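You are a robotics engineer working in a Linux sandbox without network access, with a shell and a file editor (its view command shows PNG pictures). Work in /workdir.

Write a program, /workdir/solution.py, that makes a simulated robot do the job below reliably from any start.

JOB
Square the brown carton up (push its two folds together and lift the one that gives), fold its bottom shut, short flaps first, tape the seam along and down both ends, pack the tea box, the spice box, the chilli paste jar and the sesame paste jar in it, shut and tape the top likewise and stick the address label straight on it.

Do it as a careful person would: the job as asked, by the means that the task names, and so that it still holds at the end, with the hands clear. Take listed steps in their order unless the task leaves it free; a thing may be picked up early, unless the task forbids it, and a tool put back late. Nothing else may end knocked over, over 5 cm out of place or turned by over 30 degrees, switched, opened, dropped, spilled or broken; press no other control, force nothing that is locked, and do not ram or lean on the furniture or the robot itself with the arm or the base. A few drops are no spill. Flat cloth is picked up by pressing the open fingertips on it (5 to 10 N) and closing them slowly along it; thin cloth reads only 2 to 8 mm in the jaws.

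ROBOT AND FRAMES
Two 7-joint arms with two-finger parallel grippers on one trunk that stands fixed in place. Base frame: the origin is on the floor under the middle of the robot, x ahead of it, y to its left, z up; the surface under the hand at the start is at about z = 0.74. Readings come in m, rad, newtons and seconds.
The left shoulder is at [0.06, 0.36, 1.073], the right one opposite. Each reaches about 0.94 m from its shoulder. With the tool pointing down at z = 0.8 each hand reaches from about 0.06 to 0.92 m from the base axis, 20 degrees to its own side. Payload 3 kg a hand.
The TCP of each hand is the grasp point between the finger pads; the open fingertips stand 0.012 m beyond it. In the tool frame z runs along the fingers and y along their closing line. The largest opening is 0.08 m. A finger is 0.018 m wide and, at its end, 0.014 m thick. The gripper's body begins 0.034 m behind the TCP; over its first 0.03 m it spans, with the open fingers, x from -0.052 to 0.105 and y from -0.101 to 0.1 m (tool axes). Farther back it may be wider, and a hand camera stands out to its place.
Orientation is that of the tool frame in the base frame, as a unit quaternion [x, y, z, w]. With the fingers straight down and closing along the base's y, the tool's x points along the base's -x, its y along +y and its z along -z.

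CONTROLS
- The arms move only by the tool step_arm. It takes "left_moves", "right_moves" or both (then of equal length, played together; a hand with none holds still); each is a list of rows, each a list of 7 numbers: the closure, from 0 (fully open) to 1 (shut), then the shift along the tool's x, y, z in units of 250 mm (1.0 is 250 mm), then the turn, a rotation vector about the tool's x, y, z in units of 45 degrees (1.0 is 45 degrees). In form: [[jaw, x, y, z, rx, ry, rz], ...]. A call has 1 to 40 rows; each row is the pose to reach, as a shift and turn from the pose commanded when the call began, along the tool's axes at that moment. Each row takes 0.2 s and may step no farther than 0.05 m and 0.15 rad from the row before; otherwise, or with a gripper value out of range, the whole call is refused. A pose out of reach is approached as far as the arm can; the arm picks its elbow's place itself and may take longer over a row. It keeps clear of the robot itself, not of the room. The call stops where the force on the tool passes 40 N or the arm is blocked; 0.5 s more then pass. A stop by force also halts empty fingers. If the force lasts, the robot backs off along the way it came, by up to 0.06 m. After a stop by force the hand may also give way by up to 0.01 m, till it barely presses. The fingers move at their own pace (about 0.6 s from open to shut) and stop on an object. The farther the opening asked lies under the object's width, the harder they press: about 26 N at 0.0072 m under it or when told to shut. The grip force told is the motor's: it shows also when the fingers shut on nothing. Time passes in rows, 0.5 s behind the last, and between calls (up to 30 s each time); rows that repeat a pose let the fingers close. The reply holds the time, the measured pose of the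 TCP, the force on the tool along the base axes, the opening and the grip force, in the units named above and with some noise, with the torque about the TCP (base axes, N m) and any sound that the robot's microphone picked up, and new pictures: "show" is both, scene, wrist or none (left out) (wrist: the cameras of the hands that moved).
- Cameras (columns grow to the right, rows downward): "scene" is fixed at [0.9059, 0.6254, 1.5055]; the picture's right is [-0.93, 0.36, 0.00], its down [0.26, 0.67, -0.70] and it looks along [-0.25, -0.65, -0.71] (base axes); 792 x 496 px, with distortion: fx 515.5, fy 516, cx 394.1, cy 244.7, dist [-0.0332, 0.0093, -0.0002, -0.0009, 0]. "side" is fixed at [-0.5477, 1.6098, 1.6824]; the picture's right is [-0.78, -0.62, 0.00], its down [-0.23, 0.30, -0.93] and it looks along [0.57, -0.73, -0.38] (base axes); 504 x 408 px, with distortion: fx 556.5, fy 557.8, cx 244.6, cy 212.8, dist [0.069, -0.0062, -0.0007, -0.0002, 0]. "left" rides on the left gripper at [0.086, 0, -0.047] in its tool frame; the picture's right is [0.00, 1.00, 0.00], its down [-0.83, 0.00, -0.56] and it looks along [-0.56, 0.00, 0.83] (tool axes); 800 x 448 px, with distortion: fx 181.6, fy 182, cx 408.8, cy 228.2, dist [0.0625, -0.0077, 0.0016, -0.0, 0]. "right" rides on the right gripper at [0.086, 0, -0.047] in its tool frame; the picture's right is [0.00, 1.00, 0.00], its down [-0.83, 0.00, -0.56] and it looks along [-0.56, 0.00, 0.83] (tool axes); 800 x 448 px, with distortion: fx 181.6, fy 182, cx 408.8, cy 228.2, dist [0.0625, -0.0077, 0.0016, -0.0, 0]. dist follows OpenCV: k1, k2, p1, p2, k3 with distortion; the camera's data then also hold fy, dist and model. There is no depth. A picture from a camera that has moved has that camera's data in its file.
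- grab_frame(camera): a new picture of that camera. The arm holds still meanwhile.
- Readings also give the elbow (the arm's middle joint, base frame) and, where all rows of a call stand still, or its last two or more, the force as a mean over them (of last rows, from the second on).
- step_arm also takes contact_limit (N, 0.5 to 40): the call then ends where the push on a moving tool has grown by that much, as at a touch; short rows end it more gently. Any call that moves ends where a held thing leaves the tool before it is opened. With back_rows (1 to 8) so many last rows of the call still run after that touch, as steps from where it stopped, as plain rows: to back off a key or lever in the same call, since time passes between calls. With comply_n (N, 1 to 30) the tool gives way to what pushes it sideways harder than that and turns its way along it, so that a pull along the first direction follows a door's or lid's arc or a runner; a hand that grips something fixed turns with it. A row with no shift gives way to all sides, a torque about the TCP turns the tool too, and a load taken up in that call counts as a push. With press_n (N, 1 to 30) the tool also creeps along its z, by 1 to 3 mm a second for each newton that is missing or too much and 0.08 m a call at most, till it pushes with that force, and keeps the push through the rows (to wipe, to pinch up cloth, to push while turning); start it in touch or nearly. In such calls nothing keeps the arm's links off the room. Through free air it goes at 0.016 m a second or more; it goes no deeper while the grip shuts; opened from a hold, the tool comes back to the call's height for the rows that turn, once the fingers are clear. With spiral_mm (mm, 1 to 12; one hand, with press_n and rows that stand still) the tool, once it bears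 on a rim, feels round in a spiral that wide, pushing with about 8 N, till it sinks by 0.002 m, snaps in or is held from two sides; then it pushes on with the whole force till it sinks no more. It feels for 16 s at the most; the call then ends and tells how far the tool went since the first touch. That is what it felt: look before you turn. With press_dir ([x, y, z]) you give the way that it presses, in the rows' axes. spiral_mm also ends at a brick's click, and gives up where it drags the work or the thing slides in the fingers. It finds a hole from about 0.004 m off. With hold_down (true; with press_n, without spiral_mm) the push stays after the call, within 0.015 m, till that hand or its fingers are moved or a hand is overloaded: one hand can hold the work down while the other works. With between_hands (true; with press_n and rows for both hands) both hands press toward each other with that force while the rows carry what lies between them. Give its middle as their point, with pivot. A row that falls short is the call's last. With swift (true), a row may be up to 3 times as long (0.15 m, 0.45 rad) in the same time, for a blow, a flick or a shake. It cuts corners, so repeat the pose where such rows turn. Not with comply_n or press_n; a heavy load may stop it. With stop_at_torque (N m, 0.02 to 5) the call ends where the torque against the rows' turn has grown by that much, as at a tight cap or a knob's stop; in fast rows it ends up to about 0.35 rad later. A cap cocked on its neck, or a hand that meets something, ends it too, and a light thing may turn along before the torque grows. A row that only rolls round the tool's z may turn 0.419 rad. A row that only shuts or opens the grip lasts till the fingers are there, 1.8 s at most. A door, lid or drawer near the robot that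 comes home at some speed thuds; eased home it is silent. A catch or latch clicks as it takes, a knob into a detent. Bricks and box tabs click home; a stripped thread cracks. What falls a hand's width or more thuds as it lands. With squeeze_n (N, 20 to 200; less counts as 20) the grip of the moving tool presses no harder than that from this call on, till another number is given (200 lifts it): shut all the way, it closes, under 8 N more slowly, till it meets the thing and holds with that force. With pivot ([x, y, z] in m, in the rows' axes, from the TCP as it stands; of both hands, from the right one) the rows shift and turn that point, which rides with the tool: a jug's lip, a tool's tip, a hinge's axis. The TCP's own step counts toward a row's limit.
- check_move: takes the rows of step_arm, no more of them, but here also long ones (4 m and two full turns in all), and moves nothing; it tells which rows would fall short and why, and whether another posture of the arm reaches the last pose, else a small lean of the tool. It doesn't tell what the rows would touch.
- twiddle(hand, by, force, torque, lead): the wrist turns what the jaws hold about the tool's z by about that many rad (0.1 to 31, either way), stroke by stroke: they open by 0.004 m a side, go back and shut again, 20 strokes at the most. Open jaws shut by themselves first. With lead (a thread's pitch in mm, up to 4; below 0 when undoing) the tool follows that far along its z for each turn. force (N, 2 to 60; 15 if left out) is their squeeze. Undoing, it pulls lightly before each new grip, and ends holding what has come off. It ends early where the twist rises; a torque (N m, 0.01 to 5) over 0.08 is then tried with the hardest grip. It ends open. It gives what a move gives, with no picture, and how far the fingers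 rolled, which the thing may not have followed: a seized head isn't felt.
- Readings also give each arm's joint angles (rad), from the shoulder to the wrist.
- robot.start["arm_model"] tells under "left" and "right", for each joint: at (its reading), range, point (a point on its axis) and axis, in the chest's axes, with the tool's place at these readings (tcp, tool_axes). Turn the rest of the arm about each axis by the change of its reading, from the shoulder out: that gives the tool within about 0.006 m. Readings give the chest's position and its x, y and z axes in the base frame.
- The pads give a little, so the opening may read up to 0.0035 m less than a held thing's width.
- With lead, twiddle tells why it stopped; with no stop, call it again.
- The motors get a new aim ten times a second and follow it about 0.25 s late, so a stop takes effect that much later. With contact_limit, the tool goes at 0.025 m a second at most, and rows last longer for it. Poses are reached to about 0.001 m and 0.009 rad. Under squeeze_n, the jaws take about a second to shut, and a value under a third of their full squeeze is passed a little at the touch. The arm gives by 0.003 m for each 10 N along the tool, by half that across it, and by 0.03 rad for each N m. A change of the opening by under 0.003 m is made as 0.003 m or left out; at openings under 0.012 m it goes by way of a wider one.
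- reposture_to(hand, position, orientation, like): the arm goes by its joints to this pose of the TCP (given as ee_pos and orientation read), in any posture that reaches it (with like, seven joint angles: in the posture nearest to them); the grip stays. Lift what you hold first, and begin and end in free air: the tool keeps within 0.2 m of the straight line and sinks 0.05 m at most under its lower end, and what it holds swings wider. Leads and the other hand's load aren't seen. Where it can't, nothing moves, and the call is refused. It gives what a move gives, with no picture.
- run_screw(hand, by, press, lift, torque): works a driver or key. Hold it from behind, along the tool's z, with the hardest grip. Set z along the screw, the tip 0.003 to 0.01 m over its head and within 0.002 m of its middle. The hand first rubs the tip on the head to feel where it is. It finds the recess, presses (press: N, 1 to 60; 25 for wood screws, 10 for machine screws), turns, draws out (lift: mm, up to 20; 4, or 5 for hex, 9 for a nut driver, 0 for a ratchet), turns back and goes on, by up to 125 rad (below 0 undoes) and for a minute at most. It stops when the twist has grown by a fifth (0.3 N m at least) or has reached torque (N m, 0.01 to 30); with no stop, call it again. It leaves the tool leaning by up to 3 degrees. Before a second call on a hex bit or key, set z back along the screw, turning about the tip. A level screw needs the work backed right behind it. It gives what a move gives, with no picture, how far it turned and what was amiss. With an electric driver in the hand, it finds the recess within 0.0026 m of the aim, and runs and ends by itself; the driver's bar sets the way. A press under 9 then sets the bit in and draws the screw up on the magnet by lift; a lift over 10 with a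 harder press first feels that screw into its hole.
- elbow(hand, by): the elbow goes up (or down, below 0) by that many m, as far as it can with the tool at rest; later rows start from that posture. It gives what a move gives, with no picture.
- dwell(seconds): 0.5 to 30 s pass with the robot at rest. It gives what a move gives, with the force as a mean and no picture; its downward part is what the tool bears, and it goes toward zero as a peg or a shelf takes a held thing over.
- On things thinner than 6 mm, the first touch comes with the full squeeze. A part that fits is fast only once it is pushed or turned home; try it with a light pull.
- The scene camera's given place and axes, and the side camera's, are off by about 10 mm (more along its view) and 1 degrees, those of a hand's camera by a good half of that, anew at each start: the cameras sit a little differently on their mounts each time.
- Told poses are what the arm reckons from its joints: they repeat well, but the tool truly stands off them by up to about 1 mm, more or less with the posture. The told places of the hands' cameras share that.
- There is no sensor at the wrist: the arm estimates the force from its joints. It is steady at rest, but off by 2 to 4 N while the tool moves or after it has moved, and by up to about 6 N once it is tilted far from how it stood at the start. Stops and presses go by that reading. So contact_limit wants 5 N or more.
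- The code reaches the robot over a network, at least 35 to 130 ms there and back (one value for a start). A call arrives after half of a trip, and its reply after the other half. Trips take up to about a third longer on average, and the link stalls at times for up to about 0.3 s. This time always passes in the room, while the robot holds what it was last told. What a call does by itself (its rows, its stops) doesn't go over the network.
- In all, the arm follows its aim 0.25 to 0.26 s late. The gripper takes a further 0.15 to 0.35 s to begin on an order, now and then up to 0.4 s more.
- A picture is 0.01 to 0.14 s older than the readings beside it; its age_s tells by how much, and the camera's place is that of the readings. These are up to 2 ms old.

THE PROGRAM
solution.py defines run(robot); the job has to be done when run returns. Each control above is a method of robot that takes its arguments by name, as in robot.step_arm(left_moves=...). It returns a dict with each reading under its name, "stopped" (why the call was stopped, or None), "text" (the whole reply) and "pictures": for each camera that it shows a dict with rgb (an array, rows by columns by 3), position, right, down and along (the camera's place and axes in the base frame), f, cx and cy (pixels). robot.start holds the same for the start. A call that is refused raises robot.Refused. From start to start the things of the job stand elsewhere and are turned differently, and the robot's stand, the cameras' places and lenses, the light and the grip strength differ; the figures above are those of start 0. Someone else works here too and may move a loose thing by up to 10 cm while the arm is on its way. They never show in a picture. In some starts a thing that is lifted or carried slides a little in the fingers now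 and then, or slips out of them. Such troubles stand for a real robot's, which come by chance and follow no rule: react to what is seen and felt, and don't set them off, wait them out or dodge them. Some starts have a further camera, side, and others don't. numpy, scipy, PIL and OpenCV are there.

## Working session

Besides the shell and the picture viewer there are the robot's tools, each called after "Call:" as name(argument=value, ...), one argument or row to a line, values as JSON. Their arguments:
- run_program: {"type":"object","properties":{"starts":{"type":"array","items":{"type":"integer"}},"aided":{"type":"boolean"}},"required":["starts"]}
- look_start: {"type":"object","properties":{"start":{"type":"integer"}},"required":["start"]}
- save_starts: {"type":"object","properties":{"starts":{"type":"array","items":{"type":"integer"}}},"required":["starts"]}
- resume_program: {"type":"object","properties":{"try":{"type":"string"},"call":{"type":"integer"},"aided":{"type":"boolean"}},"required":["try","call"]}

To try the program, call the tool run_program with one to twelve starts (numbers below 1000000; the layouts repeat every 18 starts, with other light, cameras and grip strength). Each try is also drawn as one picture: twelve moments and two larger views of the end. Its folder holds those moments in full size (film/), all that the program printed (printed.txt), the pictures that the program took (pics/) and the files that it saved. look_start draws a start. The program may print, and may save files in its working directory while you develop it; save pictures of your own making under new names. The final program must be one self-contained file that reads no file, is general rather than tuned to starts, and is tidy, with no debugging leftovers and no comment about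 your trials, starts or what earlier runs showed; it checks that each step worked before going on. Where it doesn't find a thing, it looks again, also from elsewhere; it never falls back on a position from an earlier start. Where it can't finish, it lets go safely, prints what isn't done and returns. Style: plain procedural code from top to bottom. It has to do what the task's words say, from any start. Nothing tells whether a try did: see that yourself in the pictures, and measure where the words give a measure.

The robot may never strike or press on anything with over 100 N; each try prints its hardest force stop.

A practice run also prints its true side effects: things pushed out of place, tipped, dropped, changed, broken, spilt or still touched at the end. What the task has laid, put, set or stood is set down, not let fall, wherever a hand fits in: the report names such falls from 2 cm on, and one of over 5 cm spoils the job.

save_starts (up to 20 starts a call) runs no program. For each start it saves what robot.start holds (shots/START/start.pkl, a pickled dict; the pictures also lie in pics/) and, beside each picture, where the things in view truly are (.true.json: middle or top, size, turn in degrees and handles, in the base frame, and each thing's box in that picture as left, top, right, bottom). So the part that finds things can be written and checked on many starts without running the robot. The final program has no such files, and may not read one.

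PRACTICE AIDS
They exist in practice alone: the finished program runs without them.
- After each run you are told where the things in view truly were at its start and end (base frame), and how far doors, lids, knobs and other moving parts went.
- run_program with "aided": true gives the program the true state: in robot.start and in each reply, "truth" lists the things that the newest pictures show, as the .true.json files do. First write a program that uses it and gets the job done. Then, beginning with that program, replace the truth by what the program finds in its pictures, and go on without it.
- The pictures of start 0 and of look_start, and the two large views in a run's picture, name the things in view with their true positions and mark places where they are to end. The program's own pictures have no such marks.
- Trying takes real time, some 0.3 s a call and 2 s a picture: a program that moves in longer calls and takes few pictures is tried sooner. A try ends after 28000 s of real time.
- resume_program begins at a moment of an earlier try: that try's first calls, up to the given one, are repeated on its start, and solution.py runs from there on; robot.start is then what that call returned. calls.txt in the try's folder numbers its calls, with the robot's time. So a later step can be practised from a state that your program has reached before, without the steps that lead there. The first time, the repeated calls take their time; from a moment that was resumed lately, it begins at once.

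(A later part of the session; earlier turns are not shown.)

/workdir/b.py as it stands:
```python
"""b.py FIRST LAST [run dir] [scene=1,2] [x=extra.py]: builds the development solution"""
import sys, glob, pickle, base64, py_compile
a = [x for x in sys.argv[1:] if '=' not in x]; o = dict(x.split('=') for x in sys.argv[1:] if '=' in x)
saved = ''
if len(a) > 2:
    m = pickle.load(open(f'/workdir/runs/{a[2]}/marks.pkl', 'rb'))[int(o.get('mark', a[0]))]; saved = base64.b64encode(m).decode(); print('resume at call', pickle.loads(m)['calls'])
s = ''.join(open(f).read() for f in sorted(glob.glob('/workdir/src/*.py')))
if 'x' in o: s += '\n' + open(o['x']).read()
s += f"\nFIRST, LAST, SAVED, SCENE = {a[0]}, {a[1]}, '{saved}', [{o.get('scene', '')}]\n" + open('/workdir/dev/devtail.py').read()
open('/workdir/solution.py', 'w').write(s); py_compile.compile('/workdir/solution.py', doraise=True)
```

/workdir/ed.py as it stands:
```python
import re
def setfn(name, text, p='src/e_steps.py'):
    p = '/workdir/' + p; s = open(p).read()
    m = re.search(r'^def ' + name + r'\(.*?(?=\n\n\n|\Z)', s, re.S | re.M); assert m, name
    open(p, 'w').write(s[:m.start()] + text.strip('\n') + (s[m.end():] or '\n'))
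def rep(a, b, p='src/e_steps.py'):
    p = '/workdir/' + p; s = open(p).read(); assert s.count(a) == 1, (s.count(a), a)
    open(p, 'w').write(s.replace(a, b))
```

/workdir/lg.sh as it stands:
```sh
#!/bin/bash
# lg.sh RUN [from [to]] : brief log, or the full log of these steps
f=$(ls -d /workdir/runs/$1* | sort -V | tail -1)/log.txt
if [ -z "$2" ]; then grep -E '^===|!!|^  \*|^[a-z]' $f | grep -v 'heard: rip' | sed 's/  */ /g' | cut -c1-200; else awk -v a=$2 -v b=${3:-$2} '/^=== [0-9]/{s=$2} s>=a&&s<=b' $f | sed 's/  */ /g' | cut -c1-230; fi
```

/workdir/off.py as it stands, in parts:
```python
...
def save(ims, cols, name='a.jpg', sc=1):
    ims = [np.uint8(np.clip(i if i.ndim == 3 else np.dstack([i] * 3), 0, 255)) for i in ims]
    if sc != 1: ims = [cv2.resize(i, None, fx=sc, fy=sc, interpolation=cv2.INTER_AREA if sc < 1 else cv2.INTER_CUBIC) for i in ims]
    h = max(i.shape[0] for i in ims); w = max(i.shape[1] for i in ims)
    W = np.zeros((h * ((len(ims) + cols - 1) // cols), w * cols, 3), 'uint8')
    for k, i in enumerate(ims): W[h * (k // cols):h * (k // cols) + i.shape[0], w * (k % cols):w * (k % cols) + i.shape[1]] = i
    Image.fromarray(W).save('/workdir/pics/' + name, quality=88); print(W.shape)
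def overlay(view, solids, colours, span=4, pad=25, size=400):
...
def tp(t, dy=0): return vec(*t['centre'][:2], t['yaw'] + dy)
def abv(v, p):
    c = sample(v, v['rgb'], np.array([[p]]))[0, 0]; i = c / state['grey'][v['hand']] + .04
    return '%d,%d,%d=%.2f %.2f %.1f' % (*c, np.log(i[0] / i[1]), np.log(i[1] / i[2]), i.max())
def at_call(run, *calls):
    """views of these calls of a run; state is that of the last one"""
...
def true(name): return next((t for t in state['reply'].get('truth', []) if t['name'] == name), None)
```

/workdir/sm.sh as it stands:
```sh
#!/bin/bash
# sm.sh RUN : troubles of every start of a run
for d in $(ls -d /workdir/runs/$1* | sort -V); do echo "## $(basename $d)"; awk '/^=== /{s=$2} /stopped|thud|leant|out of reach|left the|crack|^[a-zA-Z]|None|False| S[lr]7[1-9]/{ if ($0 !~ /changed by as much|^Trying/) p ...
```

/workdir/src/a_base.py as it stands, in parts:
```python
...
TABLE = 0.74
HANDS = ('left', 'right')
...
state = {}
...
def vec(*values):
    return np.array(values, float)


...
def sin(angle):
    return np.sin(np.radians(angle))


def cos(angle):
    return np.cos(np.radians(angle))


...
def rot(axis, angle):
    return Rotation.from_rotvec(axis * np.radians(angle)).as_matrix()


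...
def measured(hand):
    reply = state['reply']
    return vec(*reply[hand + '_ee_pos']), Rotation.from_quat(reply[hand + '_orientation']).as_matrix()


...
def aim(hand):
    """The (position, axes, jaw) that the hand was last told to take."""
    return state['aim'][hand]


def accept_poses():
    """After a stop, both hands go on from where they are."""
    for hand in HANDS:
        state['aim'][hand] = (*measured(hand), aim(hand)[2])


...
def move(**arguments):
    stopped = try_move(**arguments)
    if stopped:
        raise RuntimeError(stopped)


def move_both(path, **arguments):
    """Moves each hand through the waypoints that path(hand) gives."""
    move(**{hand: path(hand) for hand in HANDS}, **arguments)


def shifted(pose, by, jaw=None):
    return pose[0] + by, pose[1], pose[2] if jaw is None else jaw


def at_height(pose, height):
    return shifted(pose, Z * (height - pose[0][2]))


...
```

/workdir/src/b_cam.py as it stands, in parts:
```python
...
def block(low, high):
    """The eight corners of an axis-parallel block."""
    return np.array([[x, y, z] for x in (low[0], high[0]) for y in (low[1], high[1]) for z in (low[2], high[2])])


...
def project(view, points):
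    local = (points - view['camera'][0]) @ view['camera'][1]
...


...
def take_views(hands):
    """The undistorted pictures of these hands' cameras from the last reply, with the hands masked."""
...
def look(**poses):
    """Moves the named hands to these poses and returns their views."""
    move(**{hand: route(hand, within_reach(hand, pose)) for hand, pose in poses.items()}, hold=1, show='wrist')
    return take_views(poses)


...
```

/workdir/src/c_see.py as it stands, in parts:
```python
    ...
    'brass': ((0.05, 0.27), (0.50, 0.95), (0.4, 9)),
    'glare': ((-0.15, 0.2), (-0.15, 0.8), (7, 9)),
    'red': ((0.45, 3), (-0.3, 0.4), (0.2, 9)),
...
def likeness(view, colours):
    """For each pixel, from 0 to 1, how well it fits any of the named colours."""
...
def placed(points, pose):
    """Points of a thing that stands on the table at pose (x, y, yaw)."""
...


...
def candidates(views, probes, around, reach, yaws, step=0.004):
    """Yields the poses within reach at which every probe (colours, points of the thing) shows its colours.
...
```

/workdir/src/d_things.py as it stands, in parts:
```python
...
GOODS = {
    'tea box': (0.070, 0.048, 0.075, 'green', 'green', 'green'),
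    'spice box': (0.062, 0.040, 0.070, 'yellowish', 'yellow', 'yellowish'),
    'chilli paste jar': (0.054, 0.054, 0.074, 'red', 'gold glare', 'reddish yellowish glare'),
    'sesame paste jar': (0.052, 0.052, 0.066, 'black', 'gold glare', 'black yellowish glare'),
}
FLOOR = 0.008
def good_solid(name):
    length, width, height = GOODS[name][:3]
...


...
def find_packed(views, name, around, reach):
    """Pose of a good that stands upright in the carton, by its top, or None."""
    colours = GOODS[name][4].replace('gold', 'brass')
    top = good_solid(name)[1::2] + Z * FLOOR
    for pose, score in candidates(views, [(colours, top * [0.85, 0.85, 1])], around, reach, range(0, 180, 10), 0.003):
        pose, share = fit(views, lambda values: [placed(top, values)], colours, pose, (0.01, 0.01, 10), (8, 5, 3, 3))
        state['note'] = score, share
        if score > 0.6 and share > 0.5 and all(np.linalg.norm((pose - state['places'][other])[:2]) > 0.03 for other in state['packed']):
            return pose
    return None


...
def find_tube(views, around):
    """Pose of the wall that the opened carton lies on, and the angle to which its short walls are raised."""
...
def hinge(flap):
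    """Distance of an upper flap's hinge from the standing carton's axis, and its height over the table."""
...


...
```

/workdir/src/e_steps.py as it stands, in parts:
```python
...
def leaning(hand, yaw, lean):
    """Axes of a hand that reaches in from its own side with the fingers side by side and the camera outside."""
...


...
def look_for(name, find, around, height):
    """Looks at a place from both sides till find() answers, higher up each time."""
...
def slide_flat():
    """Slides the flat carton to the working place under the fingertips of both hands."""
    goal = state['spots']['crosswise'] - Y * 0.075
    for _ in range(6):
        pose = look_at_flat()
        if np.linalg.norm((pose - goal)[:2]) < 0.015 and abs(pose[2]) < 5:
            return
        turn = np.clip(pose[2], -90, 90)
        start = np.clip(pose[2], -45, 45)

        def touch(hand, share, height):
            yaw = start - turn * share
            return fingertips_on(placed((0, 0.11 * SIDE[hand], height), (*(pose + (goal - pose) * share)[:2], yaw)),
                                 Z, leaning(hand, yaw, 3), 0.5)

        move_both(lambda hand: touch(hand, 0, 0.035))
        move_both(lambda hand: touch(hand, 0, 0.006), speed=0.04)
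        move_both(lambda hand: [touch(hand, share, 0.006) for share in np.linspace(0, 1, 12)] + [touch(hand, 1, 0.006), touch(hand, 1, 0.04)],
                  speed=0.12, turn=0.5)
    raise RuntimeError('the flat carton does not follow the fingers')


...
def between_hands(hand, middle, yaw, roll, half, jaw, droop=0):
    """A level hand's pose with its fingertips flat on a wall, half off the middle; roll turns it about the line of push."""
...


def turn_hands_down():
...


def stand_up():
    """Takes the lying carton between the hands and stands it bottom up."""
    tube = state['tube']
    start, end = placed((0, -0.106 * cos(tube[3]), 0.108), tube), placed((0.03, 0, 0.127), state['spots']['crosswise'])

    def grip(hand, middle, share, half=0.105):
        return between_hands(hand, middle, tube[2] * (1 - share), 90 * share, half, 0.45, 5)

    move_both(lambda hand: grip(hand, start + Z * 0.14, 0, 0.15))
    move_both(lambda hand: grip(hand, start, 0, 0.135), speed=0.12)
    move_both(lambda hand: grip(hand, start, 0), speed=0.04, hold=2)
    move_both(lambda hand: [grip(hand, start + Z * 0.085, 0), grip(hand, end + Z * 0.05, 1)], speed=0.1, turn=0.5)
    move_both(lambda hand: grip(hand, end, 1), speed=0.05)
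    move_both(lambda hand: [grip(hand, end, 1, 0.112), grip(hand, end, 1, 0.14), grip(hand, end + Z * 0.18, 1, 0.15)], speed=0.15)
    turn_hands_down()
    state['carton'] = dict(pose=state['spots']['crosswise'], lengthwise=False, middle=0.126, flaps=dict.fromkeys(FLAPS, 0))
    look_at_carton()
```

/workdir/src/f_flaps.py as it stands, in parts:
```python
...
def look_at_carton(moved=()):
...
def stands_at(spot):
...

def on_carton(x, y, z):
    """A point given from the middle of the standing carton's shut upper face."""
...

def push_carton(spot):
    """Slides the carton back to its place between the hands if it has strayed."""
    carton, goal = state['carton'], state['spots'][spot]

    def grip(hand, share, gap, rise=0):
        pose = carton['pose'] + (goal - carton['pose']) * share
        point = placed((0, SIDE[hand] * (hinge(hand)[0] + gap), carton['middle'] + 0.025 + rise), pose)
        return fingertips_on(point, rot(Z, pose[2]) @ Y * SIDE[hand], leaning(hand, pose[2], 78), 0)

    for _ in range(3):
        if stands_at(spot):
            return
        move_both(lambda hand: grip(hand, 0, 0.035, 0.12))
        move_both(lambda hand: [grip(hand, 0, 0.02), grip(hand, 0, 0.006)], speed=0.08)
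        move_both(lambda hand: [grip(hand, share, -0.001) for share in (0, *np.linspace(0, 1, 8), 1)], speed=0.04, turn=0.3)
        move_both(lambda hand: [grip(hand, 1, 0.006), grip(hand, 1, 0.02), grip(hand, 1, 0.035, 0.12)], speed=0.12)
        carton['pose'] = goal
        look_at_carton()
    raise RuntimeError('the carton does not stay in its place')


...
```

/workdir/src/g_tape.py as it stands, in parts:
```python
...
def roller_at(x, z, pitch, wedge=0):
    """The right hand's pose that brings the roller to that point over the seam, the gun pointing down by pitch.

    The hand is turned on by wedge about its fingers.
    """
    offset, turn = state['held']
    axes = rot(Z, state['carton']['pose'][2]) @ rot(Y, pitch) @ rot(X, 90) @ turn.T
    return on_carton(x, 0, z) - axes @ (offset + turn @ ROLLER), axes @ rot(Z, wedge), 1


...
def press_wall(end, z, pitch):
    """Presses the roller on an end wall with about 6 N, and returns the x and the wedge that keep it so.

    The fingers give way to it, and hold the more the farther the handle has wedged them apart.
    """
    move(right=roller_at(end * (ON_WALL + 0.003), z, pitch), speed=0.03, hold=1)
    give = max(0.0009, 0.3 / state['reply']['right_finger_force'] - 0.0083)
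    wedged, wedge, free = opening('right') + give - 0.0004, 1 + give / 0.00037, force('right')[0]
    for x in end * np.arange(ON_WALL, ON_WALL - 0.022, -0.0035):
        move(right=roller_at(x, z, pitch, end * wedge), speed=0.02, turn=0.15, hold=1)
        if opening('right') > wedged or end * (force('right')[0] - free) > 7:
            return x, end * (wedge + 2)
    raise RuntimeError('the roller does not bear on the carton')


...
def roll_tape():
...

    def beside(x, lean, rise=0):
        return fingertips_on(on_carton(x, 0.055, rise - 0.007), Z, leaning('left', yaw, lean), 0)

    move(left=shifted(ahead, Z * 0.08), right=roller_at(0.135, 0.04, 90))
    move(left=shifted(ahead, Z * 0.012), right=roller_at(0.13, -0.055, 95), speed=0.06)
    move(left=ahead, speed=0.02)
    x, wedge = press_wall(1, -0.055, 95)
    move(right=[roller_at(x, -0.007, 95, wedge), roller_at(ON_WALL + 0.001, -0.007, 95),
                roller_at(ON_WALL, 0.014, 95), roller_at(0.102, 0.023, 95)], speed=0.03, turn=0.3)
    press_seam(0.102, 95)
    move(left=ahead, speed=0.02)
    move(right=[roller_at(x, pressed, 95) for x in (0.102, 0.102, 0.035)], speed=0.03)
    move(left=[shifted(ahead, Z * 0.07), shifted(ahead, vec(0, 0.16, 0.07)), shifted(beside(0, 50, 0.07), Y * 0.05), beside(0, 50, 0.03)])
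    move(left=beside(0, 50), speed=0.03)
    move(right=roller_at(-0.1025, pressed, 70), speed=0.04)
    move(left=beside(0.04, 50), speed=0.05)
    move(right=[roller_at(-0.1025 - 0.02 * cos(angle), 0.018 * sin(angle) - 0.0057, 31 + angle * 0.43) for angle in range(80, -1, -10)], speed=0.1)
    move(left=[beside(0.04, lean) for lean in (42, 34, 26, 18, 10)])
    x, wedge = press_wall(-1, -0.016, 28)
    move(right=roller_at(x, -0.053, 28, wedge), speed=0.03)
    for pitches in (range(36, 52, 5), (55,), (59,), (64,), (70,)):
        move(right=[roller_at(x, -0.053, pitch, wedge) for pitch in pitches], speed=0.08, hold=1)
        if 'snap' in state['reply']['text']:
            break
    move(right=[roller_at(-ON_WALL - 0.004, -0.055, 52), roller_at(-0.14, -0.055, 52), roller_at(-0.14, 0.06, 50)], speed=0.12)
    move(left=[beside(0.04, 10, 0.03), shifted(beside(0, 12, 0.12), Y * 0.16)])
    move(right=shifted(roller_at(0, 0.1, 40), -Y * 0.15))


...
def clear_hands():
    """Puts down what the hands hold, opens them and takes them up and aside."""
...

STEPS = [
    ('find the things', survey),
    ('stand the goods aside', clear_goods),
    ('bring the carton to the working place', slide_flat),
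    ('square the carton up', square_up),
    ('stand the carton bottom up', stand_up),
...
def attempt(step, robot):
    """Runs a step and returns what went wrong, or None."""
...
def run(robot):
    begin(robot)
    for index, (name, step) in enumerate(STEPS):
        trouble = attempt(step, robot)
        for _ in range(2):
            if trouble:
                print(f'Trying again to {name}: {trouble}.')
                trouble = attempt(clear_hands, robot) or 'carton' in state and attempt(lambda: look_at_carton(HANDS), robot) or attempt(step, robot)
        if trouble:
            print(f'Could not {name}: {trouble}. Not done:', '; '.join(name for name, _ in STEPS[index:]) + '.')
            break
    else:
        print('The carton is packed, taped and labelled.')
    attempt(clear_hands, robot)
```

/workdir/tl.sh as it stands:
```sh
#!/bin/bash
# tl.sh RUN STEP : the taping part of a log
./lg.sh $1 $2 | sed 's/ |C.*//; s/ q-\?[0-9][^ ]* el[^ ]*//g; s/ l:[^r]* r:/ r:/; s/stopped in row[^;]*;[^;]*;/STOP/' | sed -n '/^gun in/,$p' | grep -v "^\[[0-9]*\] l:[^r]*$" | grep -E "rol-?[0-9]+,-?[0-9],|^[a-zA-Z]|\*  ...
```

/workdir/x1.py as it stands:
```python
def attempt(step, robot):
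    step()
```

```bash
cd /workdir && ./sm.sh 058 150 14
```

```text
## 058_start19
3: [55] l:563,159,764 e2,-135,5 F2,4,0 w79 r:565,-174,882 e4,-195,25 F-1,1,-1 w80 !!stopped in row 17 (right hand): the force on the tool passed its l
3: failed move:130 < move_both:135 < square_up:915 < go:1617 RuntimeError: stopped in row 17 (right hand): the force on the tool passed its limit at 4
4: [78] l:565,353,851 e1,0,3 F5,2,-1 w44 r:560,59,848 F-2,-3,-4 w44 !!the left wrist leant on something, up to 15 N; stopped in row 6 (left hand): the
4: failed move:130 < move_both:135 < stand_up:948 < go:1617 RuntimeError: stopped in row 6 (left hand): the arm was blocked; the commanded pose is now
4: [84] l:565,353,849 F3,3,-0 w44 r:560,59,848 F-3,-4,-3 w44 !!the left wrist leant on something, up to 13 N 
4: [85] l:564,328,848 e0,4,0 F6,12,0 w44 r:562,86,849 e1,-3,1 F-3,-10,0 w44 !!the left wrist leant on something, up to 12 N 
8: gun in hand [-1.2 -0.4 -0.3] 0.67
8: slid 0.5
8: tape333338778888888888897787777777
14: * packed spice box None (57 20) true 619,63,782 y-89 t0 
14: * good spice box None (41 41) true 619,63,782 y-89 t0 
14: * good spice box None (43 49) true 619,63,782 y-89 t0 
14: * good spice box None (38 3) true 619,63,782 y-89 t0 
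14: failed seek:796 < pack_good:1182 < pack_goods:1193 < go:1617 RuntimeError: the spice box is not to be found
## 058_start26
8: gun in hand [0.5 0.9 3.4] 0.66
8: slid 6.4
8: tape333336555666556000117667777677
8: failed tape_seam:1385 < go:1617 RuntimeError: the tape has gaps
8: gun in hand [-0. 0.6 3. ] 0.68
8: slid 6.5
8: tape333346655566565989997667767666
14: [255] l:520,675,890 e-0,-0,-13 F0,-0,0 w0 !!stopped in row 5 (left hand): the held thing left the tool; the commanded pose is now the measured one
18: [306] l:575,142,832 e1,16,12 F-1,0,3 w80 r:572,-83,832 e1,-17,11 F-0,-1,-1 w80 !!stopped in row 9 (right hand): the force on the tool passed its l
18: failed move:130 < move_both:135 < push_carton:1092 < tape_seam:1378 RuntimeError: stopped in row 9 (right hand): the force on the tool passed its 
18: [313] l:575,141,832 e1,15,12 F-1,-1,3 w80 r:571,-82,832 e-0,-15,12 F-0,-2,-0 w80 !!stopped in row 9 (right hand): the force on the tool passed its
18: failed move:130 < move_both:135 < push_carton:1092 < tape_seam:1378 RuntimeError: stopped in row 9 (right hand): the force on the tool passed its 
18: [320] l:575,142,832 e1,16,11 F0,2,-1 w80 r:571,-83,832 e-0,-15,11 F1,-1,-1 w80 !!stopped in row 9 (right hand): the force on the tool passed its l
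18: failed move:130 < move_both:135 < push_carton:1092 < tape_seam:1378 RuntimeError: stopped in row 9 (right hand): the force on the tool passed its 
```

```bash
cd /workdir && ./lg.sh 058_start19 3 4 | sed 's/ |C/ |/; s/ b:.*//; s/ q-\?[0-9][^ ]* el[^ ]*//g' | grep -E '\*|^\[(5[2-5]|7[78])\]|===' | cut -c1-140; ./tl.sh 058_start26 8 | head -22;  cat > t1.py <<'EOF'
exec(open('off.py').read())
import re
L=open('runs/058_start19/log.txt').read().split('\n'); i=next(k for k,l in enumerate(L) if '* packed spice' in l); n=int(re.match(r'\[(\d+)',L[i-3])[1])
ims=[]
for v in at_call('058_start19', n):
    ims.append(overlay(v,[placed(block((-.1,-.07,0),(.1,.07,.1)),state['carton']['pose'])],'green',size=400,pad=15))
t=true('spice box'); print(n,[abv(v,vec(t['centre'][0]+dx,t['centre'][1]+dy,.818)) for dx,dy in ((0,0),(.015,0),(0,.015),(0,-.015))])
save(ims,1)
EOF
python3 t1.py; grep packed runs/058*/log.txt | cut -c23-100 | head -12
```

```text
=== 3 square the carton up t=133.0
[52] l:559,159,786 e-2,-1,2 F0,2,-1 w79 r:561,-250,787 F-2,-0,1 w80 
[53] l:559,155,757 e-3,-1,3 F0,3,1 w79 r:561,-247,757 F-1,-2,0 w80 
[54] l:560,140,759 e-2,0,5 F2,8,4 w79 r:563,-232,757 e1,-3,0 F-0,-8,1 w80 
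[55] l:563,159,764 e2,-135,5 F2,4,0 w79 r:565,-174,882 e4,-195,25 F-1,1,-1 w80 !!stopped in row 17 (right hand): the force on the tool passe
=== 3 square the carton up t=152.8
 * tube 566,208 -0.7 4.0 (96) true 566,202,742 y-90 t0 2
 * tube 563,218 -0.8 83.5 (98) true 563,218,742 y-91 t0 83
=== 4 stand the carton bottom up t=200.4
[77] l:565,369,988 F4,1,-4 w44 r:561,44,988 F-3,-3,-4 w44 
[78] l:565,353,851 e1,0,3 F5,2,-1 w44 r:560,59,848 F-2,-3,-4 w44 !!the left wrist leant on something, up to 15 N; stopped in row 6 (left han
=== 4 stand the carton bottom up t=217.4
 * carton True 559,31 y-0.4 sk-0.1 -2/-1/-0/1 (97 0) true 560,30,911 y-90 t 90
gun in hand [0.5 0.9 3.4] 0.66
[100] F0,-0,-5 w22 !!rol134,-0,40 T0.14 a0.2 
[101] F-1,-1,-6 w22 !!rol130,0,-55 T0.11 a-0.1 
[103] F0,-0,-5 w22 !!rol123,0,-55 T0.07 a-0.1 
[104] e2,-1,1 F4,-1,-5 w27 !!rol79,5,-36 T-0.78 a-1.5 
[105] e3,-1,1 F6,-1,-4 w28 !!rol76,5,-36 T-0.82 a-1.8 
[106] e2,-1,1 F6,-2,-5 w28 !!rol72,5,-36 T-0.89 a-1.8 
[107] F-0,-1,-5 w22 !!rip; rol102,0,22 T0.10 a0.0 
[108] e-0,0,15 F-0,0,-2 w22 !!rip; stopped in row 7 (right hand): the force on the tool changed by a
slid 6.4
[110] e1,-0,4 F1,-0,2 w22 !!rip, rip; rol37,-0,12 T0.35 a-0.3 
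[113] F1,-0,4 w22 !!rip, rip, rip, rip; rol-98,-1,11 T-0.39 a-1.1 
[115] e1,-0,-3 F-0,-1,-5 w22 !!rol-122,-0,-8 T0.38 a-0.1 
[117] e1,-0,-3 F-0,-0,-4 w22 !!rol-122,-1,-17 T0.37 a-0.5 
[118] e-1,0,-3 F-5,1,-6 w28 !!rip; rol-94,-0,27 T1.03 a0.8 
[119] e-1,-0,-3 F-8,-1,-2 w29 !!rol-92,-1,-5 T1.06 a0.9 
[120] e-1,0,-2 F-7,-0,-3 w29 !!snap; rol-74,-1,-19 T0.91 a0.7 
[121] e0,-0,-2 F-1,-2,-6 w25 !!rol-138,-1,58 T0.24 a-0.4 
 * gun 689,-527 -4.5 (87 87) true 687,-527,769 y-5 t0 
tape 3 3 3 3 3 6 5 5 5 6 6 6 5 5 6 0 0 0 1 10 7 6 6 7 7 7 7 6 7 7
failed tape_seam:1385 < go:1617 RuntimeError: the tape has gaps
Trying again to tape the bottom: the tape has gaps.
249 ['147,109,47=0.27 0.86 1.5', '147,108,43=0.29 0.92 1.5', '141,105,55=0.27 0.66 1.5', '142,103,41=0.30 0.91 1.5']
(236, 400, 3)
xt:  * packed chilli paste jar 621,-5 -0.4 (76 100) true 622,-6,784 y-87 t0 
xt:  * packed sesame paste jar 534,-7 30.7 (81 100) true 534,-8,780 y-41 t0 
xt:  * packed tea box 534,63 90.3 (68 100) true 534,62,785 y-89 t0 
xt:  * packed spice box None (57 20) true 619,63,782 y-89 t0 
xt:  * packed chilli paste jar 643,-12 119.6 (80 100) true 642,-12,784 y42 t0 
xt:  * packed sesame paste jar 556,-11 59.0 (83 96) true 555,-11,780 y36 t0 
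xt:  * packed tea box 558,61 88.8 (73 100) true 557,61,785 y89 t0 
xt:  * packed spice box 641,58 89.0 (70 90) true 641,58,782 y89 t0 
```

```bash
cd /workdir && ./tl.sh 058_start26 8 | sed -n '33,42p'; cat > ends.py <<'EOF'
exec(open('off.py').read())
import re
ims=[]
for run in sys.argv[1:]:
  for d in sorted(glob.glob(f'runs/{run}*')):
    L=open(d+'/log.txt').read().split('\n')
    for i in [k for k,l in enumerate(L) if l.startswith('tape ')]:
        n=int(re.match(r'\[(\d+)',L[i-1])[1])
        for m,e in ((n-2,1),(n,-1)):
            v,=at_call(os.path.basename(d), m); p=project(v,np.array([on_carton(e*x,y,z) for x,z in ((.06,0),(.108,-.1)) for y in (-.06,.06)])); lo=np.maximum(p.min(0).astype(int),0); hi=p.max(0).astype(int)
            ims.append(cv2.resize(np.uint8(255*(v['rgb'][lo[1]:hi[1],lo[0]:hi[0]]/255)**.7),(190,150),interpolation=cv2.INTER_CUBIC))
save(ims,min(8,len(ims)))
EOF
python3 ends.py 058
```

```text
[160] e-0,0,15 F1,0,-1 w22 !!rip; stopped in row 7 (right hand): the force on the tool changed by as
slid 6.5
[162] e0,-0,3 F1,-2,3 w22 !!rip, rip; rol35,0,12 T0.23 a0.1 
[165] e0,-1,2 F1,-1,4 w22 !!rip, rip, rip, rip; rol-101,-1,10 T-0.14 a-0.4 
[167] F0,-2,-4 w22 !!rol-123,-1,-7 T0.27 a0.2 
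[169] e-0,-2,-1 F1,-1,-4 w22 !!rol-123,-2,-17 T0.31 a-0.1 
[170] e-2,-0,-2 F-7,-1,-3 w28 !!rip; rol-96,0,27 T1.01 a1.0 
[171] e-2,-0,-1 F-8,-0,-3 w29 !!rip; rol-94,-0,-4 T0.98 a1.2 
[172] e-2,-1,-1 F-6,0,-3 w29 !!snap; rol-76,-1,-18 T0.93 a0.9 
[173] F0,-2,-6 w25 !!rol-139,-1,60 T0.16 a-0.3 
(150, 1140, 3)
```

View /workdir/pics/a.jpg

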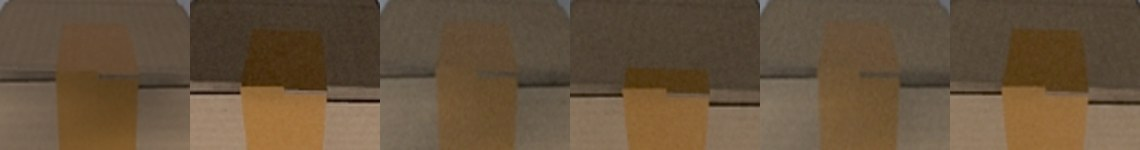

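```bash
cd /workdir && ./tl.sh 055_start26 8 | grep -A9 'rol-12[0-9],-\?[0-9],-[0-9] ' | head -8; echo; ./tl.sh 054 8 | grep -B5 snap; echo; ./tl.sh 058_start19 8 | grep -B6 snap
```

```text
[116] e1,-1,-3 F-0,-0,-5 w22 !!rol-122,-2,-9 T0.26 a0.2 
[117] e0,-1,-2 F-0,-1,-5 w22 !!rol-123,-2,-20 T0.34 a-0.1 
[118] e-2,-1,-3 F-7,-1,-6 w28 !!rip; rol-96,-1,24 T0.89 a0.9 
[119] e-2,-1,-3 F-8,1,-4 w28 !!rip; rol-94,-1,-7 T0.98 a0.9 
[120] e-2,-1,-2 F-5,-1,-5 w29 !!snap; rol-76,-1,-21 T0.82 a0.8 
[121] e-0,-1,-2 F1,0,-5 w25 !!rol-139,-2,59 T0.25 a-0.4 
 * gun 687,-526 -4.3 (86 86) true 687,-527,769 y-5 t0 
tape 3 3 3 3 4 5 5 5 5 6 6 6 6 6 6 9 9 10 10 9 7 7 7 7 6 7 6 7 7 6

[120] F-0,3,-3 w22 !!rol-124,-0,-8 T0.29 a0.3 
[121] F-1,2,-5 w22 !!rol-124,1,-19 T0.57 a-0.1 
[122] e-2,1,-2 F-7,3,-3 w27 !!rip; rol-97,1,24 T1.03 a1.2 
[123] e-2,1,-1 F-6,2,-6 w28 !!rol-95,1,29 T0.98 a1.0 
[124] e-2,1,-1 F-7,3,-5 w28 !!rip; rol-92,2,-1 T1.12 a1.0 
[125] e-2,1,-1 F-7,2,-6 w29 !!snap; rol-73,0,-17 T1.36 a1.0 

[134] e1,0,2 F0,-4,8 w22 !!rol-97,-0,12 T-0.34 a-1.5 
[135] e1,-0,-4 F-2,-2,-7 w22 !!rol-122,-1,-9 T0.35 a-0.0 
[136] e1,1,-3 F-2,-2,-7 w22 !!rol-121,0,-8 T0.33 a-0.3 
[137] e1,1,-3 F-1,-2,-6 w22 !!rol-122,-0,-18 T0.36 a-0.4 
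[138] e-1,1,-5 F-8,-2,-8 w22 !!rip; rol-117,0,-14 T1.05 a0.9 
[139] e-2,1,-4 F-11,-2,-6 w22 !!rip; rol-114,-0,-46 T1.25 a1.0 
[140] e-1,1,-3 F-10,-2,-6 w22 !!snap; rol-110,-0,-49 T1.00 a1.1 
```

```bash
cd /workdir && cat > t2.py <<'EOF'
from ed import *
p='src/g_tape.py'
rep("return x, end * (wedge + 2)", "return x, end * wedge", p)
rep("roller_at(x, -0.007, 95, wedge)", "roller_at(x, -0.007, 95, wedge + 2)", p)
rep("""    x, wedge = press_wall(-1, -0.016, 28)
    move(right=roller_at(x, -0.053, 28, wedge), speed=0.03)
""", """    for _ in range(2):
        x, wedge = press_wall(-1, -0.016, 28)
        move(right=roller_at(x, -0.055, 28, wedge - 1), speed=0.03)
        if 'rip' in state['reply']['text']:
            break
""", p)
rep("roller_at(x, -0.053, pitch, wedge)", "roller_at(x, -0.055, pitch, wedge - 1)", p)
rep("""    return take_views(poses)
""", """    for hand in poses:
        accept_pose(hand, 0.5)
    return take_views(poses)
""", 'src/b_cam.py')
setfn('accept_poses', '''def accept_pose(hand, share=1.0):
    """Shifts the aim toward the measured pose, as the robot itself does at a stop."""
    (position, axes, jaw), (true_position, true_axes) = aim(hand), measured(hand)
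    turn = Rotation.from_matrix(axes.T @ true_axes).as_rotvec()
    state['aim'][hand] = position + share * (true_position - position), axes @ Rotation.from_rotvec(share * turn).as_matrix(), jaw


def accept_poses():
    for hand in HANDS:
        accept_pose(hand)
''', 'src/a_base.py')
rep("""    'glare':""", """    'amber': ((0.23, 0.42), (0.60, 3), (0.4, 9)),
    'glare':""", 'src/c_see.py')
rep("colours = GOODS[name][4].replace('gold', 'brass')", "colours = GOODS[name][4].replace('gold', 'brass').replace('yellow', 'amber')", 'src/d_things.py')
setfn('push_carton', '''def push_carton(spot):
    """Slides the carton back to its place between the hands if it has strayed."""
    carton, goal = state['carton'], state['spots'][spot]

    def grip(hand, share, gap, rise=0, roll=90):
        pose = carton['pose'] + (goal - carton['pose']) * share
        return between_hands(hand, placed(Z * (carton['middle'] + 0.015 + rise), pose), pose[2], roll, hinge(hand)[0] + gap, 0.2, 6)

    for _ in range(3):
        if stands_at(spot):
            return
        move_both(lambda hand: [grip(hand, 0, 0.06, 0.2, 0), grip(hand, 0, 0.05, 0.13)])
        move_both(lambda hand: [grip(hand, 0, 0.025), grip(hand, 0, 0.008)], speed=0.08)
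        move_both(lambda hand: [grip(hand, share, -0.001) for share in (0, *np.linspace(0, 1, 8), 1)], speed=0.04, turn=0.3)
        move_both(lambda hand: [grip(hand, 1, 0.006), grip(hand, 1, 0.03), grip(hand, 1, 0.05, 0.2)], speed=0.15)
        turn_hands_down()
        carton['pose'] = goal
        look_at_carton()
    raise RuntimeError('the carton does not stay in its place')
''', 'src/f_flaps.py')
setfn('square_up', '''def look_at_tube():
    around = state['tube']
    tube = state['tube'] = look_for('opened carton', lambda views: find_tube(views, around), around, TABLE + 0.3)
    state['places']['carton'] = vec(*placed(Y * -0.075, tube)[:2], tube[2])


def push_folds(peak):
    """Pushes the two folds together, lifts the right one over to the peak angle, and lets it spring back square."""
    tube = state['tube']

    def edge_at(hand, y, z, lean):
        axes = leaning(hand, tube[2], lean)
        return placed((0, y, z), tube) - axes @ vec(-0.0087, 0, 0.0123), axes, 0

    def push(hand, angle, slack=0):
        if hand == 'left':
            y = np.interp(angle, (12, 40, 83, 90, 105, 120, 136, 150), (0.098, 0.102, 0.107, 0.116, 0.137, 0.165, 0.25, 0.28))
            return edge_at(hand, y + slack, np.interp(angle, (30, 90), (0.003, 0.012)), np.interp(angle, (30, 80), (8, 30)))
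        radius = slack + np.interp(angle, (12, 40, 90, 120), (0.143, 0.145, 0.146, 0.148))
        return edge_at(hand, -0.105 - radius * cos(angle), 0.0035 + radius * sin(angle),
                       np.interp(angle, (0, 40, 90, 136), (22, 28, 25, 10)))

    start = tube[3]
    move_both(lambda hand: [at_height(push(hand, start, 0.02), aim(hand)[0][2] - 0.05), shifted(push(hand, start, 0.02), Z * 0.03)])
    move_both(lambda hand: push(hand, start, 0.017), speed=0.05)
    move_both(lambda hand: push(hand, start), speed=0.02)
    move_both(lambda hand: [push(hand, angle) for angle in np.linspace(start, peak, 34)], speed=0.1, hold=6)
    move(right=[push('right', angle, 0.012) for angle in np.linspace(peak - 6, 66, 10)], speed=0.1)
    move_both(lambda hand: at_height(aim(hand), TABLE + 0.22))


def square_up():
    peak = 136
    for _ in range(5):
        if 'tube' not in state or state['tube'][3] < 10:
            flat = slide_flat()
            state['tube'] = vec(*placed(Y * 0.075, flat)[:2], flat[2], 2)
        if state['tube'][3] > 73:
            return
        push_folds(peak)
        look_at_tube()
        peak += 5 * (state['tube'][3] > 55)
    raise RuntimeError('the carton does not stay square')
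''')
rep("""abs(pose[2]) < 5:
            return
""", """abs(pose[2]) < 5:
            return pose
""")
rep('''stands it bottom up."""
''', '''stands it bottom up."""
    if 'carton' in state:
        return
    square_up()
''')
rep("""    ('bring the carton to the working place', slide_flat),
""", """    ('bring the carton to the working place', lambda: None),
""", p)
rep("""attempt(clear_hands, robot) or 'carton' in state and attempt(lambda: look_at_carton(HANDS), robot) or attempt(step, robot)""",
    """attempt(recover, robot) or attempt(step, robot)""", p)
rep("""STEPS = [
""", '''def recover():
    """Frees the hands after a trouble and sees how the carton is now."""
    clear_hands()
    if 'carton' in state:
        look_at_carton(HANDS)
    elif 'tube' in state:
        look_at_tube()


STEPS = [
''', p)
EOF
python3 t2.py; cat > t1.py <<'EOF'
exec(open('off.py').read())
v=at_call('058_start19', 249); print(find_packed(v,'spice box',state['carton']['pose'],.085), state['note'])
EOF
python3 t1.py; python3 b.py 18 19 058_start26 x=x1.py
```

```text
None (np.float32(0.48487782), np.float64(0.0))
resume at call 304
```

```bash
cd /workdir && cat > t1.py <<'EOF'
exec(open('off.py').read())
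v,=at_call('058_start19', 249); t=true('spice box'); top=good_solid('spice box')[1::2]+Z*FLOOR
print(list(candidates([v],[('amber',top*[.85,.85,1])],state['carton']['pose'],.085,range(0,180,10),.003))[:2], state['packed'], {k:state['places'][k] for k in GOODS})
a=overlay(v,[placed(top,tp(t))],'amber',size=300,pad=20); v['rgb']=np.dstack([np.uint8(255*likeness(v,'amber'))]*3)
save([a,overlay(v,[placed(top,tp(t))],'amber',size=300,pad=20)],2)
EOF
python3 t1.py
```

```text
[(array([ 0.6007,  0.0387, 50.    ]), np.float32(0.5798684)), (array([ 0.6307,  0.0507, 50.    ]), np.float32(0.57822955))] {'tea box', 'chilli paste jar', 'sesame paste jar'} {'tea box': array([ 0.5341,  0.0627, 90.2879]), 'spice box': array([0.6166, 0.0633, 0.    ]), 'chilli paste jar': array([ 0.6208, -0.0051, -0.3554]), 'sesame paste jar': array([ 0.5336, -0.0075, 30.6752])}
(300, 492, 3)
```

View /workdir/pics/a.jpg

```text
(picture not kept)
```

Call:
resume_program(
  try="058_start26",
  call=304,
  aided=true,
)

```text
start 26: the program ran to its end; ended at 798 s after 34 calls; force stops 0; side effects: order back top is still touched; order front top is still touched; order gun is still touched; picture: runs/059_start26/film.png
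truly, at the start (base frame, m): brown carton middle [0.624, -0.103, 0.742], turned -83.0 degrees; tea box middle [0.631, 0.087, 0.777], turned 116.0 degrees; brown carton inside top [0.579, -0.108, 0.818], turned -83.0 degrees; spice box middle [0.519, 0.193, 0.775], turned 60.0 degrees; chilli paste jar middle [0.805, 0.118, 0.777], turned 128.0 degrees; sesame paste jar middle [0.616, 0.181, 0.773], turned 35.0 degrees; address label middle [0.891, -0.436, 0.815], turned -74.0 degrees; brown carton back bottom flap middle [0.553, -0.262, 0.751], turned to 0.0 degrees (shut 90.0, open 0.0); brown carton right bottom flap middle [0.56, -0.292, 0.744], turned to -0.0 degrees (shut 90.0, open 0.0); brown carton back wall middle [0.641, -0.252, 0.751], turned to 178.0 degrees (shut 90.0, open 0.0); brown carton front bottom flap middle [0.535, -0.113, 0.742], turned to 0.0 degrees (shut 90.0, open 0.0); brown carton left bottom flap middle [0.536, -0.083, 0.748], turned to 0.0 degrees (shut 90.0, open 0.0); brown carton left wall middle [0.62, -0.073, 0.748], turned to 2.0 degrees (shut 90.0, open 0.0); brown carton back top flap middle [0.729, -0.242, 0.751], turned to 0.0 degrees (shut 90.0, open 0.0); brown carton front top flap middle [0.712, -0.093, 0.742], turned to 0.0 degrees (shut 90.0, open 0.0); brown carton left top flap middle [0.705, -0.063, 0.748], turned to 0.0 degrees (shut 90.0, open 0.0)
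truly, at the end (base frame, m): brown carton middle [0.601, -0.047, 0.792], turned 178.0 degrees; tea box middle [0.559, 0.065, 0.785], turned 89.0 degrees; brown carton inside top [0.603, 0.03, 0.748], turned 178.0 degrees; spice box middle [0.643, 0.061, 0.782], turned 89.0 degrees; chilli paste jar middle [0.644, -0.009, 0.784], turned 42.0 degrees; sesame paste jar middle [0.556, -0.007, 0.78], turned 35.0 degrees; address label middle [0.891, -0.436, 0.815], turned -74.0 degrees; brown carton right top flap middle [0.531, 0.034, 0.839], turned to 89.9 degrees (shut 90.0, open 0.0); red tape gun middle [0.774, 0.026, 0.984], turned 0.0 degrees; brown carton right wall middle [0.493, 0.033, 0.792], turned to 87.5 degrees (shut 90.0, open 0.0); brown carton back top flap middle [0.598, 0.069, 0.843], turned to 90.2 degrees (shut 90.0, open 0.0); brown carton front top flap middle [0.602, -0.008, 0.843], turned to 90.2 degrees (shut 90.0, open 0.0); brown carton right bottom flap middle [0.531, 0.034, 0.745], turned to 89.7 degrees (shut 90.0, open 0.0); brown carton back wall middle [0.599, 0.107, 0.792], turned to 92.5 degrees (shut 90.0, open 0.0); brown carton back bottom flap middle [0.598, 0.069, 0.742], turned to 90.0 degrees (shut 90.0, open 0.0); brown carton left top flap middle [0.669, 0.027, 0.839], turned to 89.9 degrees (shut 90.0, open 0.0)
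truly, parts that move: brown carton back bottom flap turns from 90 (shut) to 0 (open) degrees: 0 at the start, -0.1 to 90.3 on the way, 90 at the end; brown carton right bottom flap turns from 90 (shut) to 0 (open) degrees: -0 at the start, -0 to 109 on the way, 89.7 at the end; brown carton back wall turns from 90 (shut) to 0 (open) degrees: 178 at the start, 45 to 178 on the way, 92.5 at the end; brown carton front bottom flap turns from 90 (shut) to 0 (open) degrees: 0 at the start, -0.1 to 90.3 on the way, 90 at the end; brown carton left bottom flap turns from 90 (shut) to 0 (open) degrees: 0 at the start, 0 to 110.6 on the way, 89.7 at the end; brown carton left wall turns from 90 (shut) to 0 (open) degrees: 2 at the start, 2 to 135 on the way, 87.5 at the end; brown carton back top flap turns from 90 (shut) to 0 (open) degrees: 0 at the start, -100.2 to 90.3 on the way, 90.2 at the end; brown carton front top flap turns from 90 (shut) to 0 (open) degrees: 0 at the start, -101.5 to 90.3 on the way, 90.2 at the end
```

```bash
cd /workdir && ./sm.sh 059 170 14
```

```text
## 059_start26
18: [319] r:652,-541,854 e-1,-0,-65 F1,0,1 w0 !!stopped in row 6 (right hand): the held thing left the tool; the commanded pose is now the measured one 
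18: gun in hand [-0.3 0.9 3.5] 0.67
18: failed press_seam:1341 < roll_tape:1365 < tape_seam:1408 < go:1656 RuntimeError: the roller does not meet the seam
18: crashed RuntimeError: the roller does not meet the seam
```

```bash
cd /workdir && cat > t2.py <<'EOF'
from ed import *
rep("'amber': ((0.23, 0.42), (0.60, 3), (0.4, 9))", "'amber': ((0.22, 0.42), (0.45, 3), (0.85, 9))", 'src/c_see.py')
rep("    for pose, score in candidates(views, [(colours, top * [0.85, 0.85, 1])], around,", "    probes = [(colours, np.vstack([top * [scale, scale, 1] for scale in (0.4, 0.85)]))]\n    for pose, score in candidates(views, probes, around,", 'src/d_things.py')
EOF
python3 t2.py; cat > t1.py <<'EOF'
exec(open('off.py').read())
v=at_call('058_start19', 249); print(find_packed(v,'spice box',state['carton']['pose'],.085), state['note'])
EOF
python3 t1.py; ./lg.sh 059 18 | sed 's/ |C/ |/; s/ b:.*//; s/ q-\?[0-9][^ ]* el[^ ]*//g' | cut -c1-150 | sed -n '14,20p;33,60p'
```

```text
[ 0.618   0.0632 90.9734] (np.float32(0.80007476), np.float64(1.0))
 * gun 696,-526 -3.6 (88 90) true 695,-527,769 y-4 t0 
[316] r:652,-541,820 F0,0,0 w48 
[317] r:652,-541,769 F-0,-0,0 w48 
[318] r:652,-541,769 F-1,-0,0 w22 !!rol250,-610,-76 T-0.08 a0.1 
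[319] r:652,-541,854 e-1,-0,-65 F1,0,1 w0 !!stopped in row 6 (right hand): the held thing left the tool; the commanded pose is now the measured one 
[320] r:652,-540,919 F-0,0,-0 w56 
[321] r:620,-509,910 F0,-1,-1 w80 
[332] l:529,31,867 e-0,-1,3 F0,-2,9 w51 r:779,24,969 F1,-2,-4 w22 !!rol130,-0,-56 T0.20 a-0.2 
[333] l:529,31,857 e-0,-1,5 F-0,0,14 w50 
[334] l:529,31,857 e-0,-1,5 F0,0,14 w50 r:772,25,969 F-1,0,-5 w22 !!rol123,0,-56 T0.17 a-0.2 
[335] l:529,31,857 e-0,-1,5 F-1,0,14 w50 r:772,24,970 F5,0,-5 w27 !!heard: rip; rol80,5,-38 T-0.64 a-1.6 
[336] l:529,31,857 e-0,-1,5 F-1,0,14 w51 r:768,24,971 F6,-1,-5 w28 !!rol77,5,-38 T-0.71 a-1.8 
[337] l:529,31,857 e-0,-1,5 F0,0,13 w51 r:751,26,1047 F0,-1,-5 w27 !!heard: snap, rip, rip; rol101,-1,22 T0.11 a0.1 
[338] l:529,31,857 e-0,-1,5 F-0,0,14 w51 r:751,26,1028 F1,-1,-4 w27 !!rol101,-0,2 T0.28 a0.0 
failed press_seam:1341 < roll_tape:1365 < tape_seam:1408 < go:1656 RuntimeError: the roller does not meet the seam
crashed RuntimeError: the roller does not meet the seam
```

```bash
cd /workdir && ls runs/059_start26/film | tail -5; python3 -c "
from PIL import Image
im=Image.open('runs/059_start26/film.png'); print(im.size); w,h=im.size
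im.crop((0,int(h*.55),w,h)).convert('RGB').resize((1200,int(1200/w*h*.45))).save('pics/a.jpg',quality=88)"
```

```text
07_349s.png
08_435s.png
09_544s.png
10_749s.png
11_798s.png
(1280, 1000)
```

View /workdir/pics/a.jpg

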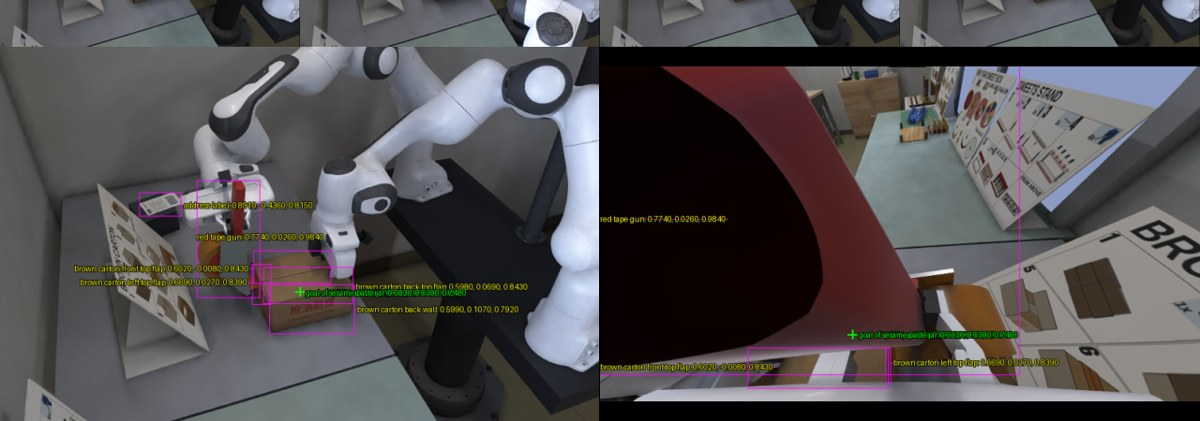

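```bash
cd /workdir && cat > t2.py <<'EOF'
from ed import *
p='src/g_tape.py'
rep("axes @ rot(Z, wedge), 1", "axes @ rot(Y, 0.2 * abs(wedge)) @ rot(Z, wedge), 1", p)
rep("The hand is turned on by wedge about its fingers.", "The hand is turned on by wedge about its fingers, with its camera lifted off the handle's end.", p)
EOF
python3 t2.py; python3 b.py 18 19 058_start26 x=x1.py
```

```text
resume at call 304
```

Call:
resume_program(
  try="058_start26",
  call=304,
  aided=true,
)

```text
start 26: the program ran to its end; ended at 821 s after 39 calls; force stops 0; side effects: order back top is still touched; order gun is still touched; picture: runs/060_start26/film.png
truly, at the start (base frame, m): brown carton middle [0.624, -0.103, 0.742], turned -83.0 degrees; tea box middle [0.631, 0.087, 0.777], turned 116.0 degrees; brown carton inside top [0.579, -0.108, 0.818], turned -83.0 degrees; spice box middle [0.519, 0.193, 0.775], turned 60.0 degrees; chilli paste jar middle [0.805, 0.118, 0.777], turned 128.0 degrees; sesame paste jar middle [0.616, 0.181, 0.773], turned 35.0 degrees; address label middle [0.891, -0.436, 0.815], turned -74.0 degrees; brown carton back bottom flap middle [0.553, -0.262, 0.751], turned to 0.0 degrees (shut 90.0, open 0.0); brown carton right bottom flap middle [0.56, -0.292, 0.744], turned to -0.0 degrees (shut 90.0, open 0.0); brown carton back wall middle [0.641, -0.252, 0.751], turned to 178.0 degrees (shut 90.0, open 0.0); brown carton front bottom flap middle [0.535, -0.113, 0.742], turned to 0.0 degrees (shut 90.0, open 0.0); brown carton left bottom flap middle [0.536, -0.083, 0.748], turned to 0.0 degrees (shut 90.0, open 0.0); brown carton left wall middle [0.62, -0.073, 0.748], turned to 2.0 degrees (shut 90.0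, open 0.0); brown carton back top flap middle [0.729, -0.242, 0.751], turned to 0.0 degrees (shut 90.0, open 0.0); brown carton front top flap middle [0.712, -0.093, 0.742], turned to 0.0 degrees (shut 90.0, open 0.0); brown carton left top flap middle [0.705, -0.063, 0.748], turned to 0.0 degrees (shut 90.0, open 0.0)
truly, at the end (base frame, m): brown carton middle [0.602, -0.045, 0.792], turned 179.0 degrees; chilli paste jar middle [0.644, -0.007, 0.784], turned 42.0 degrees; address label middle [0.891, -0.436, 0.815], turned -74.0 degrees; brown carton back top flap middle [0.598, 0.07, 0.843], turned to 90.3 degrees (shut 90.0, open 0.0); brown carton left top flap middle [0.669, 0.029, 0.839], turned to 90.0 degrees (shut 90.0, open 0.0); red tape gun middle [0.408, 0.032, 1.021], turned -7.0 degrees; brown carton back wall middle [0.599, 0.108, 0.792], turned to 92.5 degrees (shut 90.0, open 0.0); brown carton front top flap middle [0.603, -0.007, 0.843], turned to 90.3 degrees (shut 90.0, open 0.0); brown carton left wall middle [0.707, 0.03, 0.792], turned to 87.5 degrees (shut 90.0, open 0.0); brown carton right top flap middle [0.532, 0.034, 0.839], turned to 90.0 degrees (shut 90.0, open 0.0); brown carton back bottom flap middle [0.598, 0.07, 0.742], turned to 90.0 degrees (shut 90.0, open 0.0); brown carton right wall middle [0.493, 0.034, 0.792], turned to 87.5 degrees (shut 90.0, open 0.0); carton leaflet middle [0.969, -0.09, 0.873], turned -86.0 degrees
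truly, parts that move: brown carton back bottom flap turns from 90 (shut) to 0 (open) degrees: 0 at the start, 0 to 90 on the way, 90 at the end; brown carton right bottom flap turns from 90 (shut) to 0 (open) degrees: -0 at the start, -0 to -0 on the way, -0 at the end; brown carton back wall turns from 90 (shut) to 0 (open) degrees: 178 at the start, 92.5 to 178 on the way, 92.5 at the end; brown carton front bottom flap turns from 90 (shut) to 0 (open) degrees: 0 at the start, 0 to 90 on the way, 90 at the end; brown carton left bottom flap turns from 90 (shut) to 0 (open) degrees: 0 at the start, 0 to 0 on the way, 0 at the end; brown carton left wall turns from 90 (shut) to 0 (open) degrees: 2 at the start, 2 to 87.5 on the way, 87.5 at the end; brown carton back top flap turns from 90 (shut) to 0 (open) degrees: 0 at the start, 0 to 90.3 on the way, 90.3 at the end; brown carton front top flap turns from 90 (shut) to 0 (open) degrees: 0 at the start, 0 to 90.3 on the way, 90.3 at the end
```

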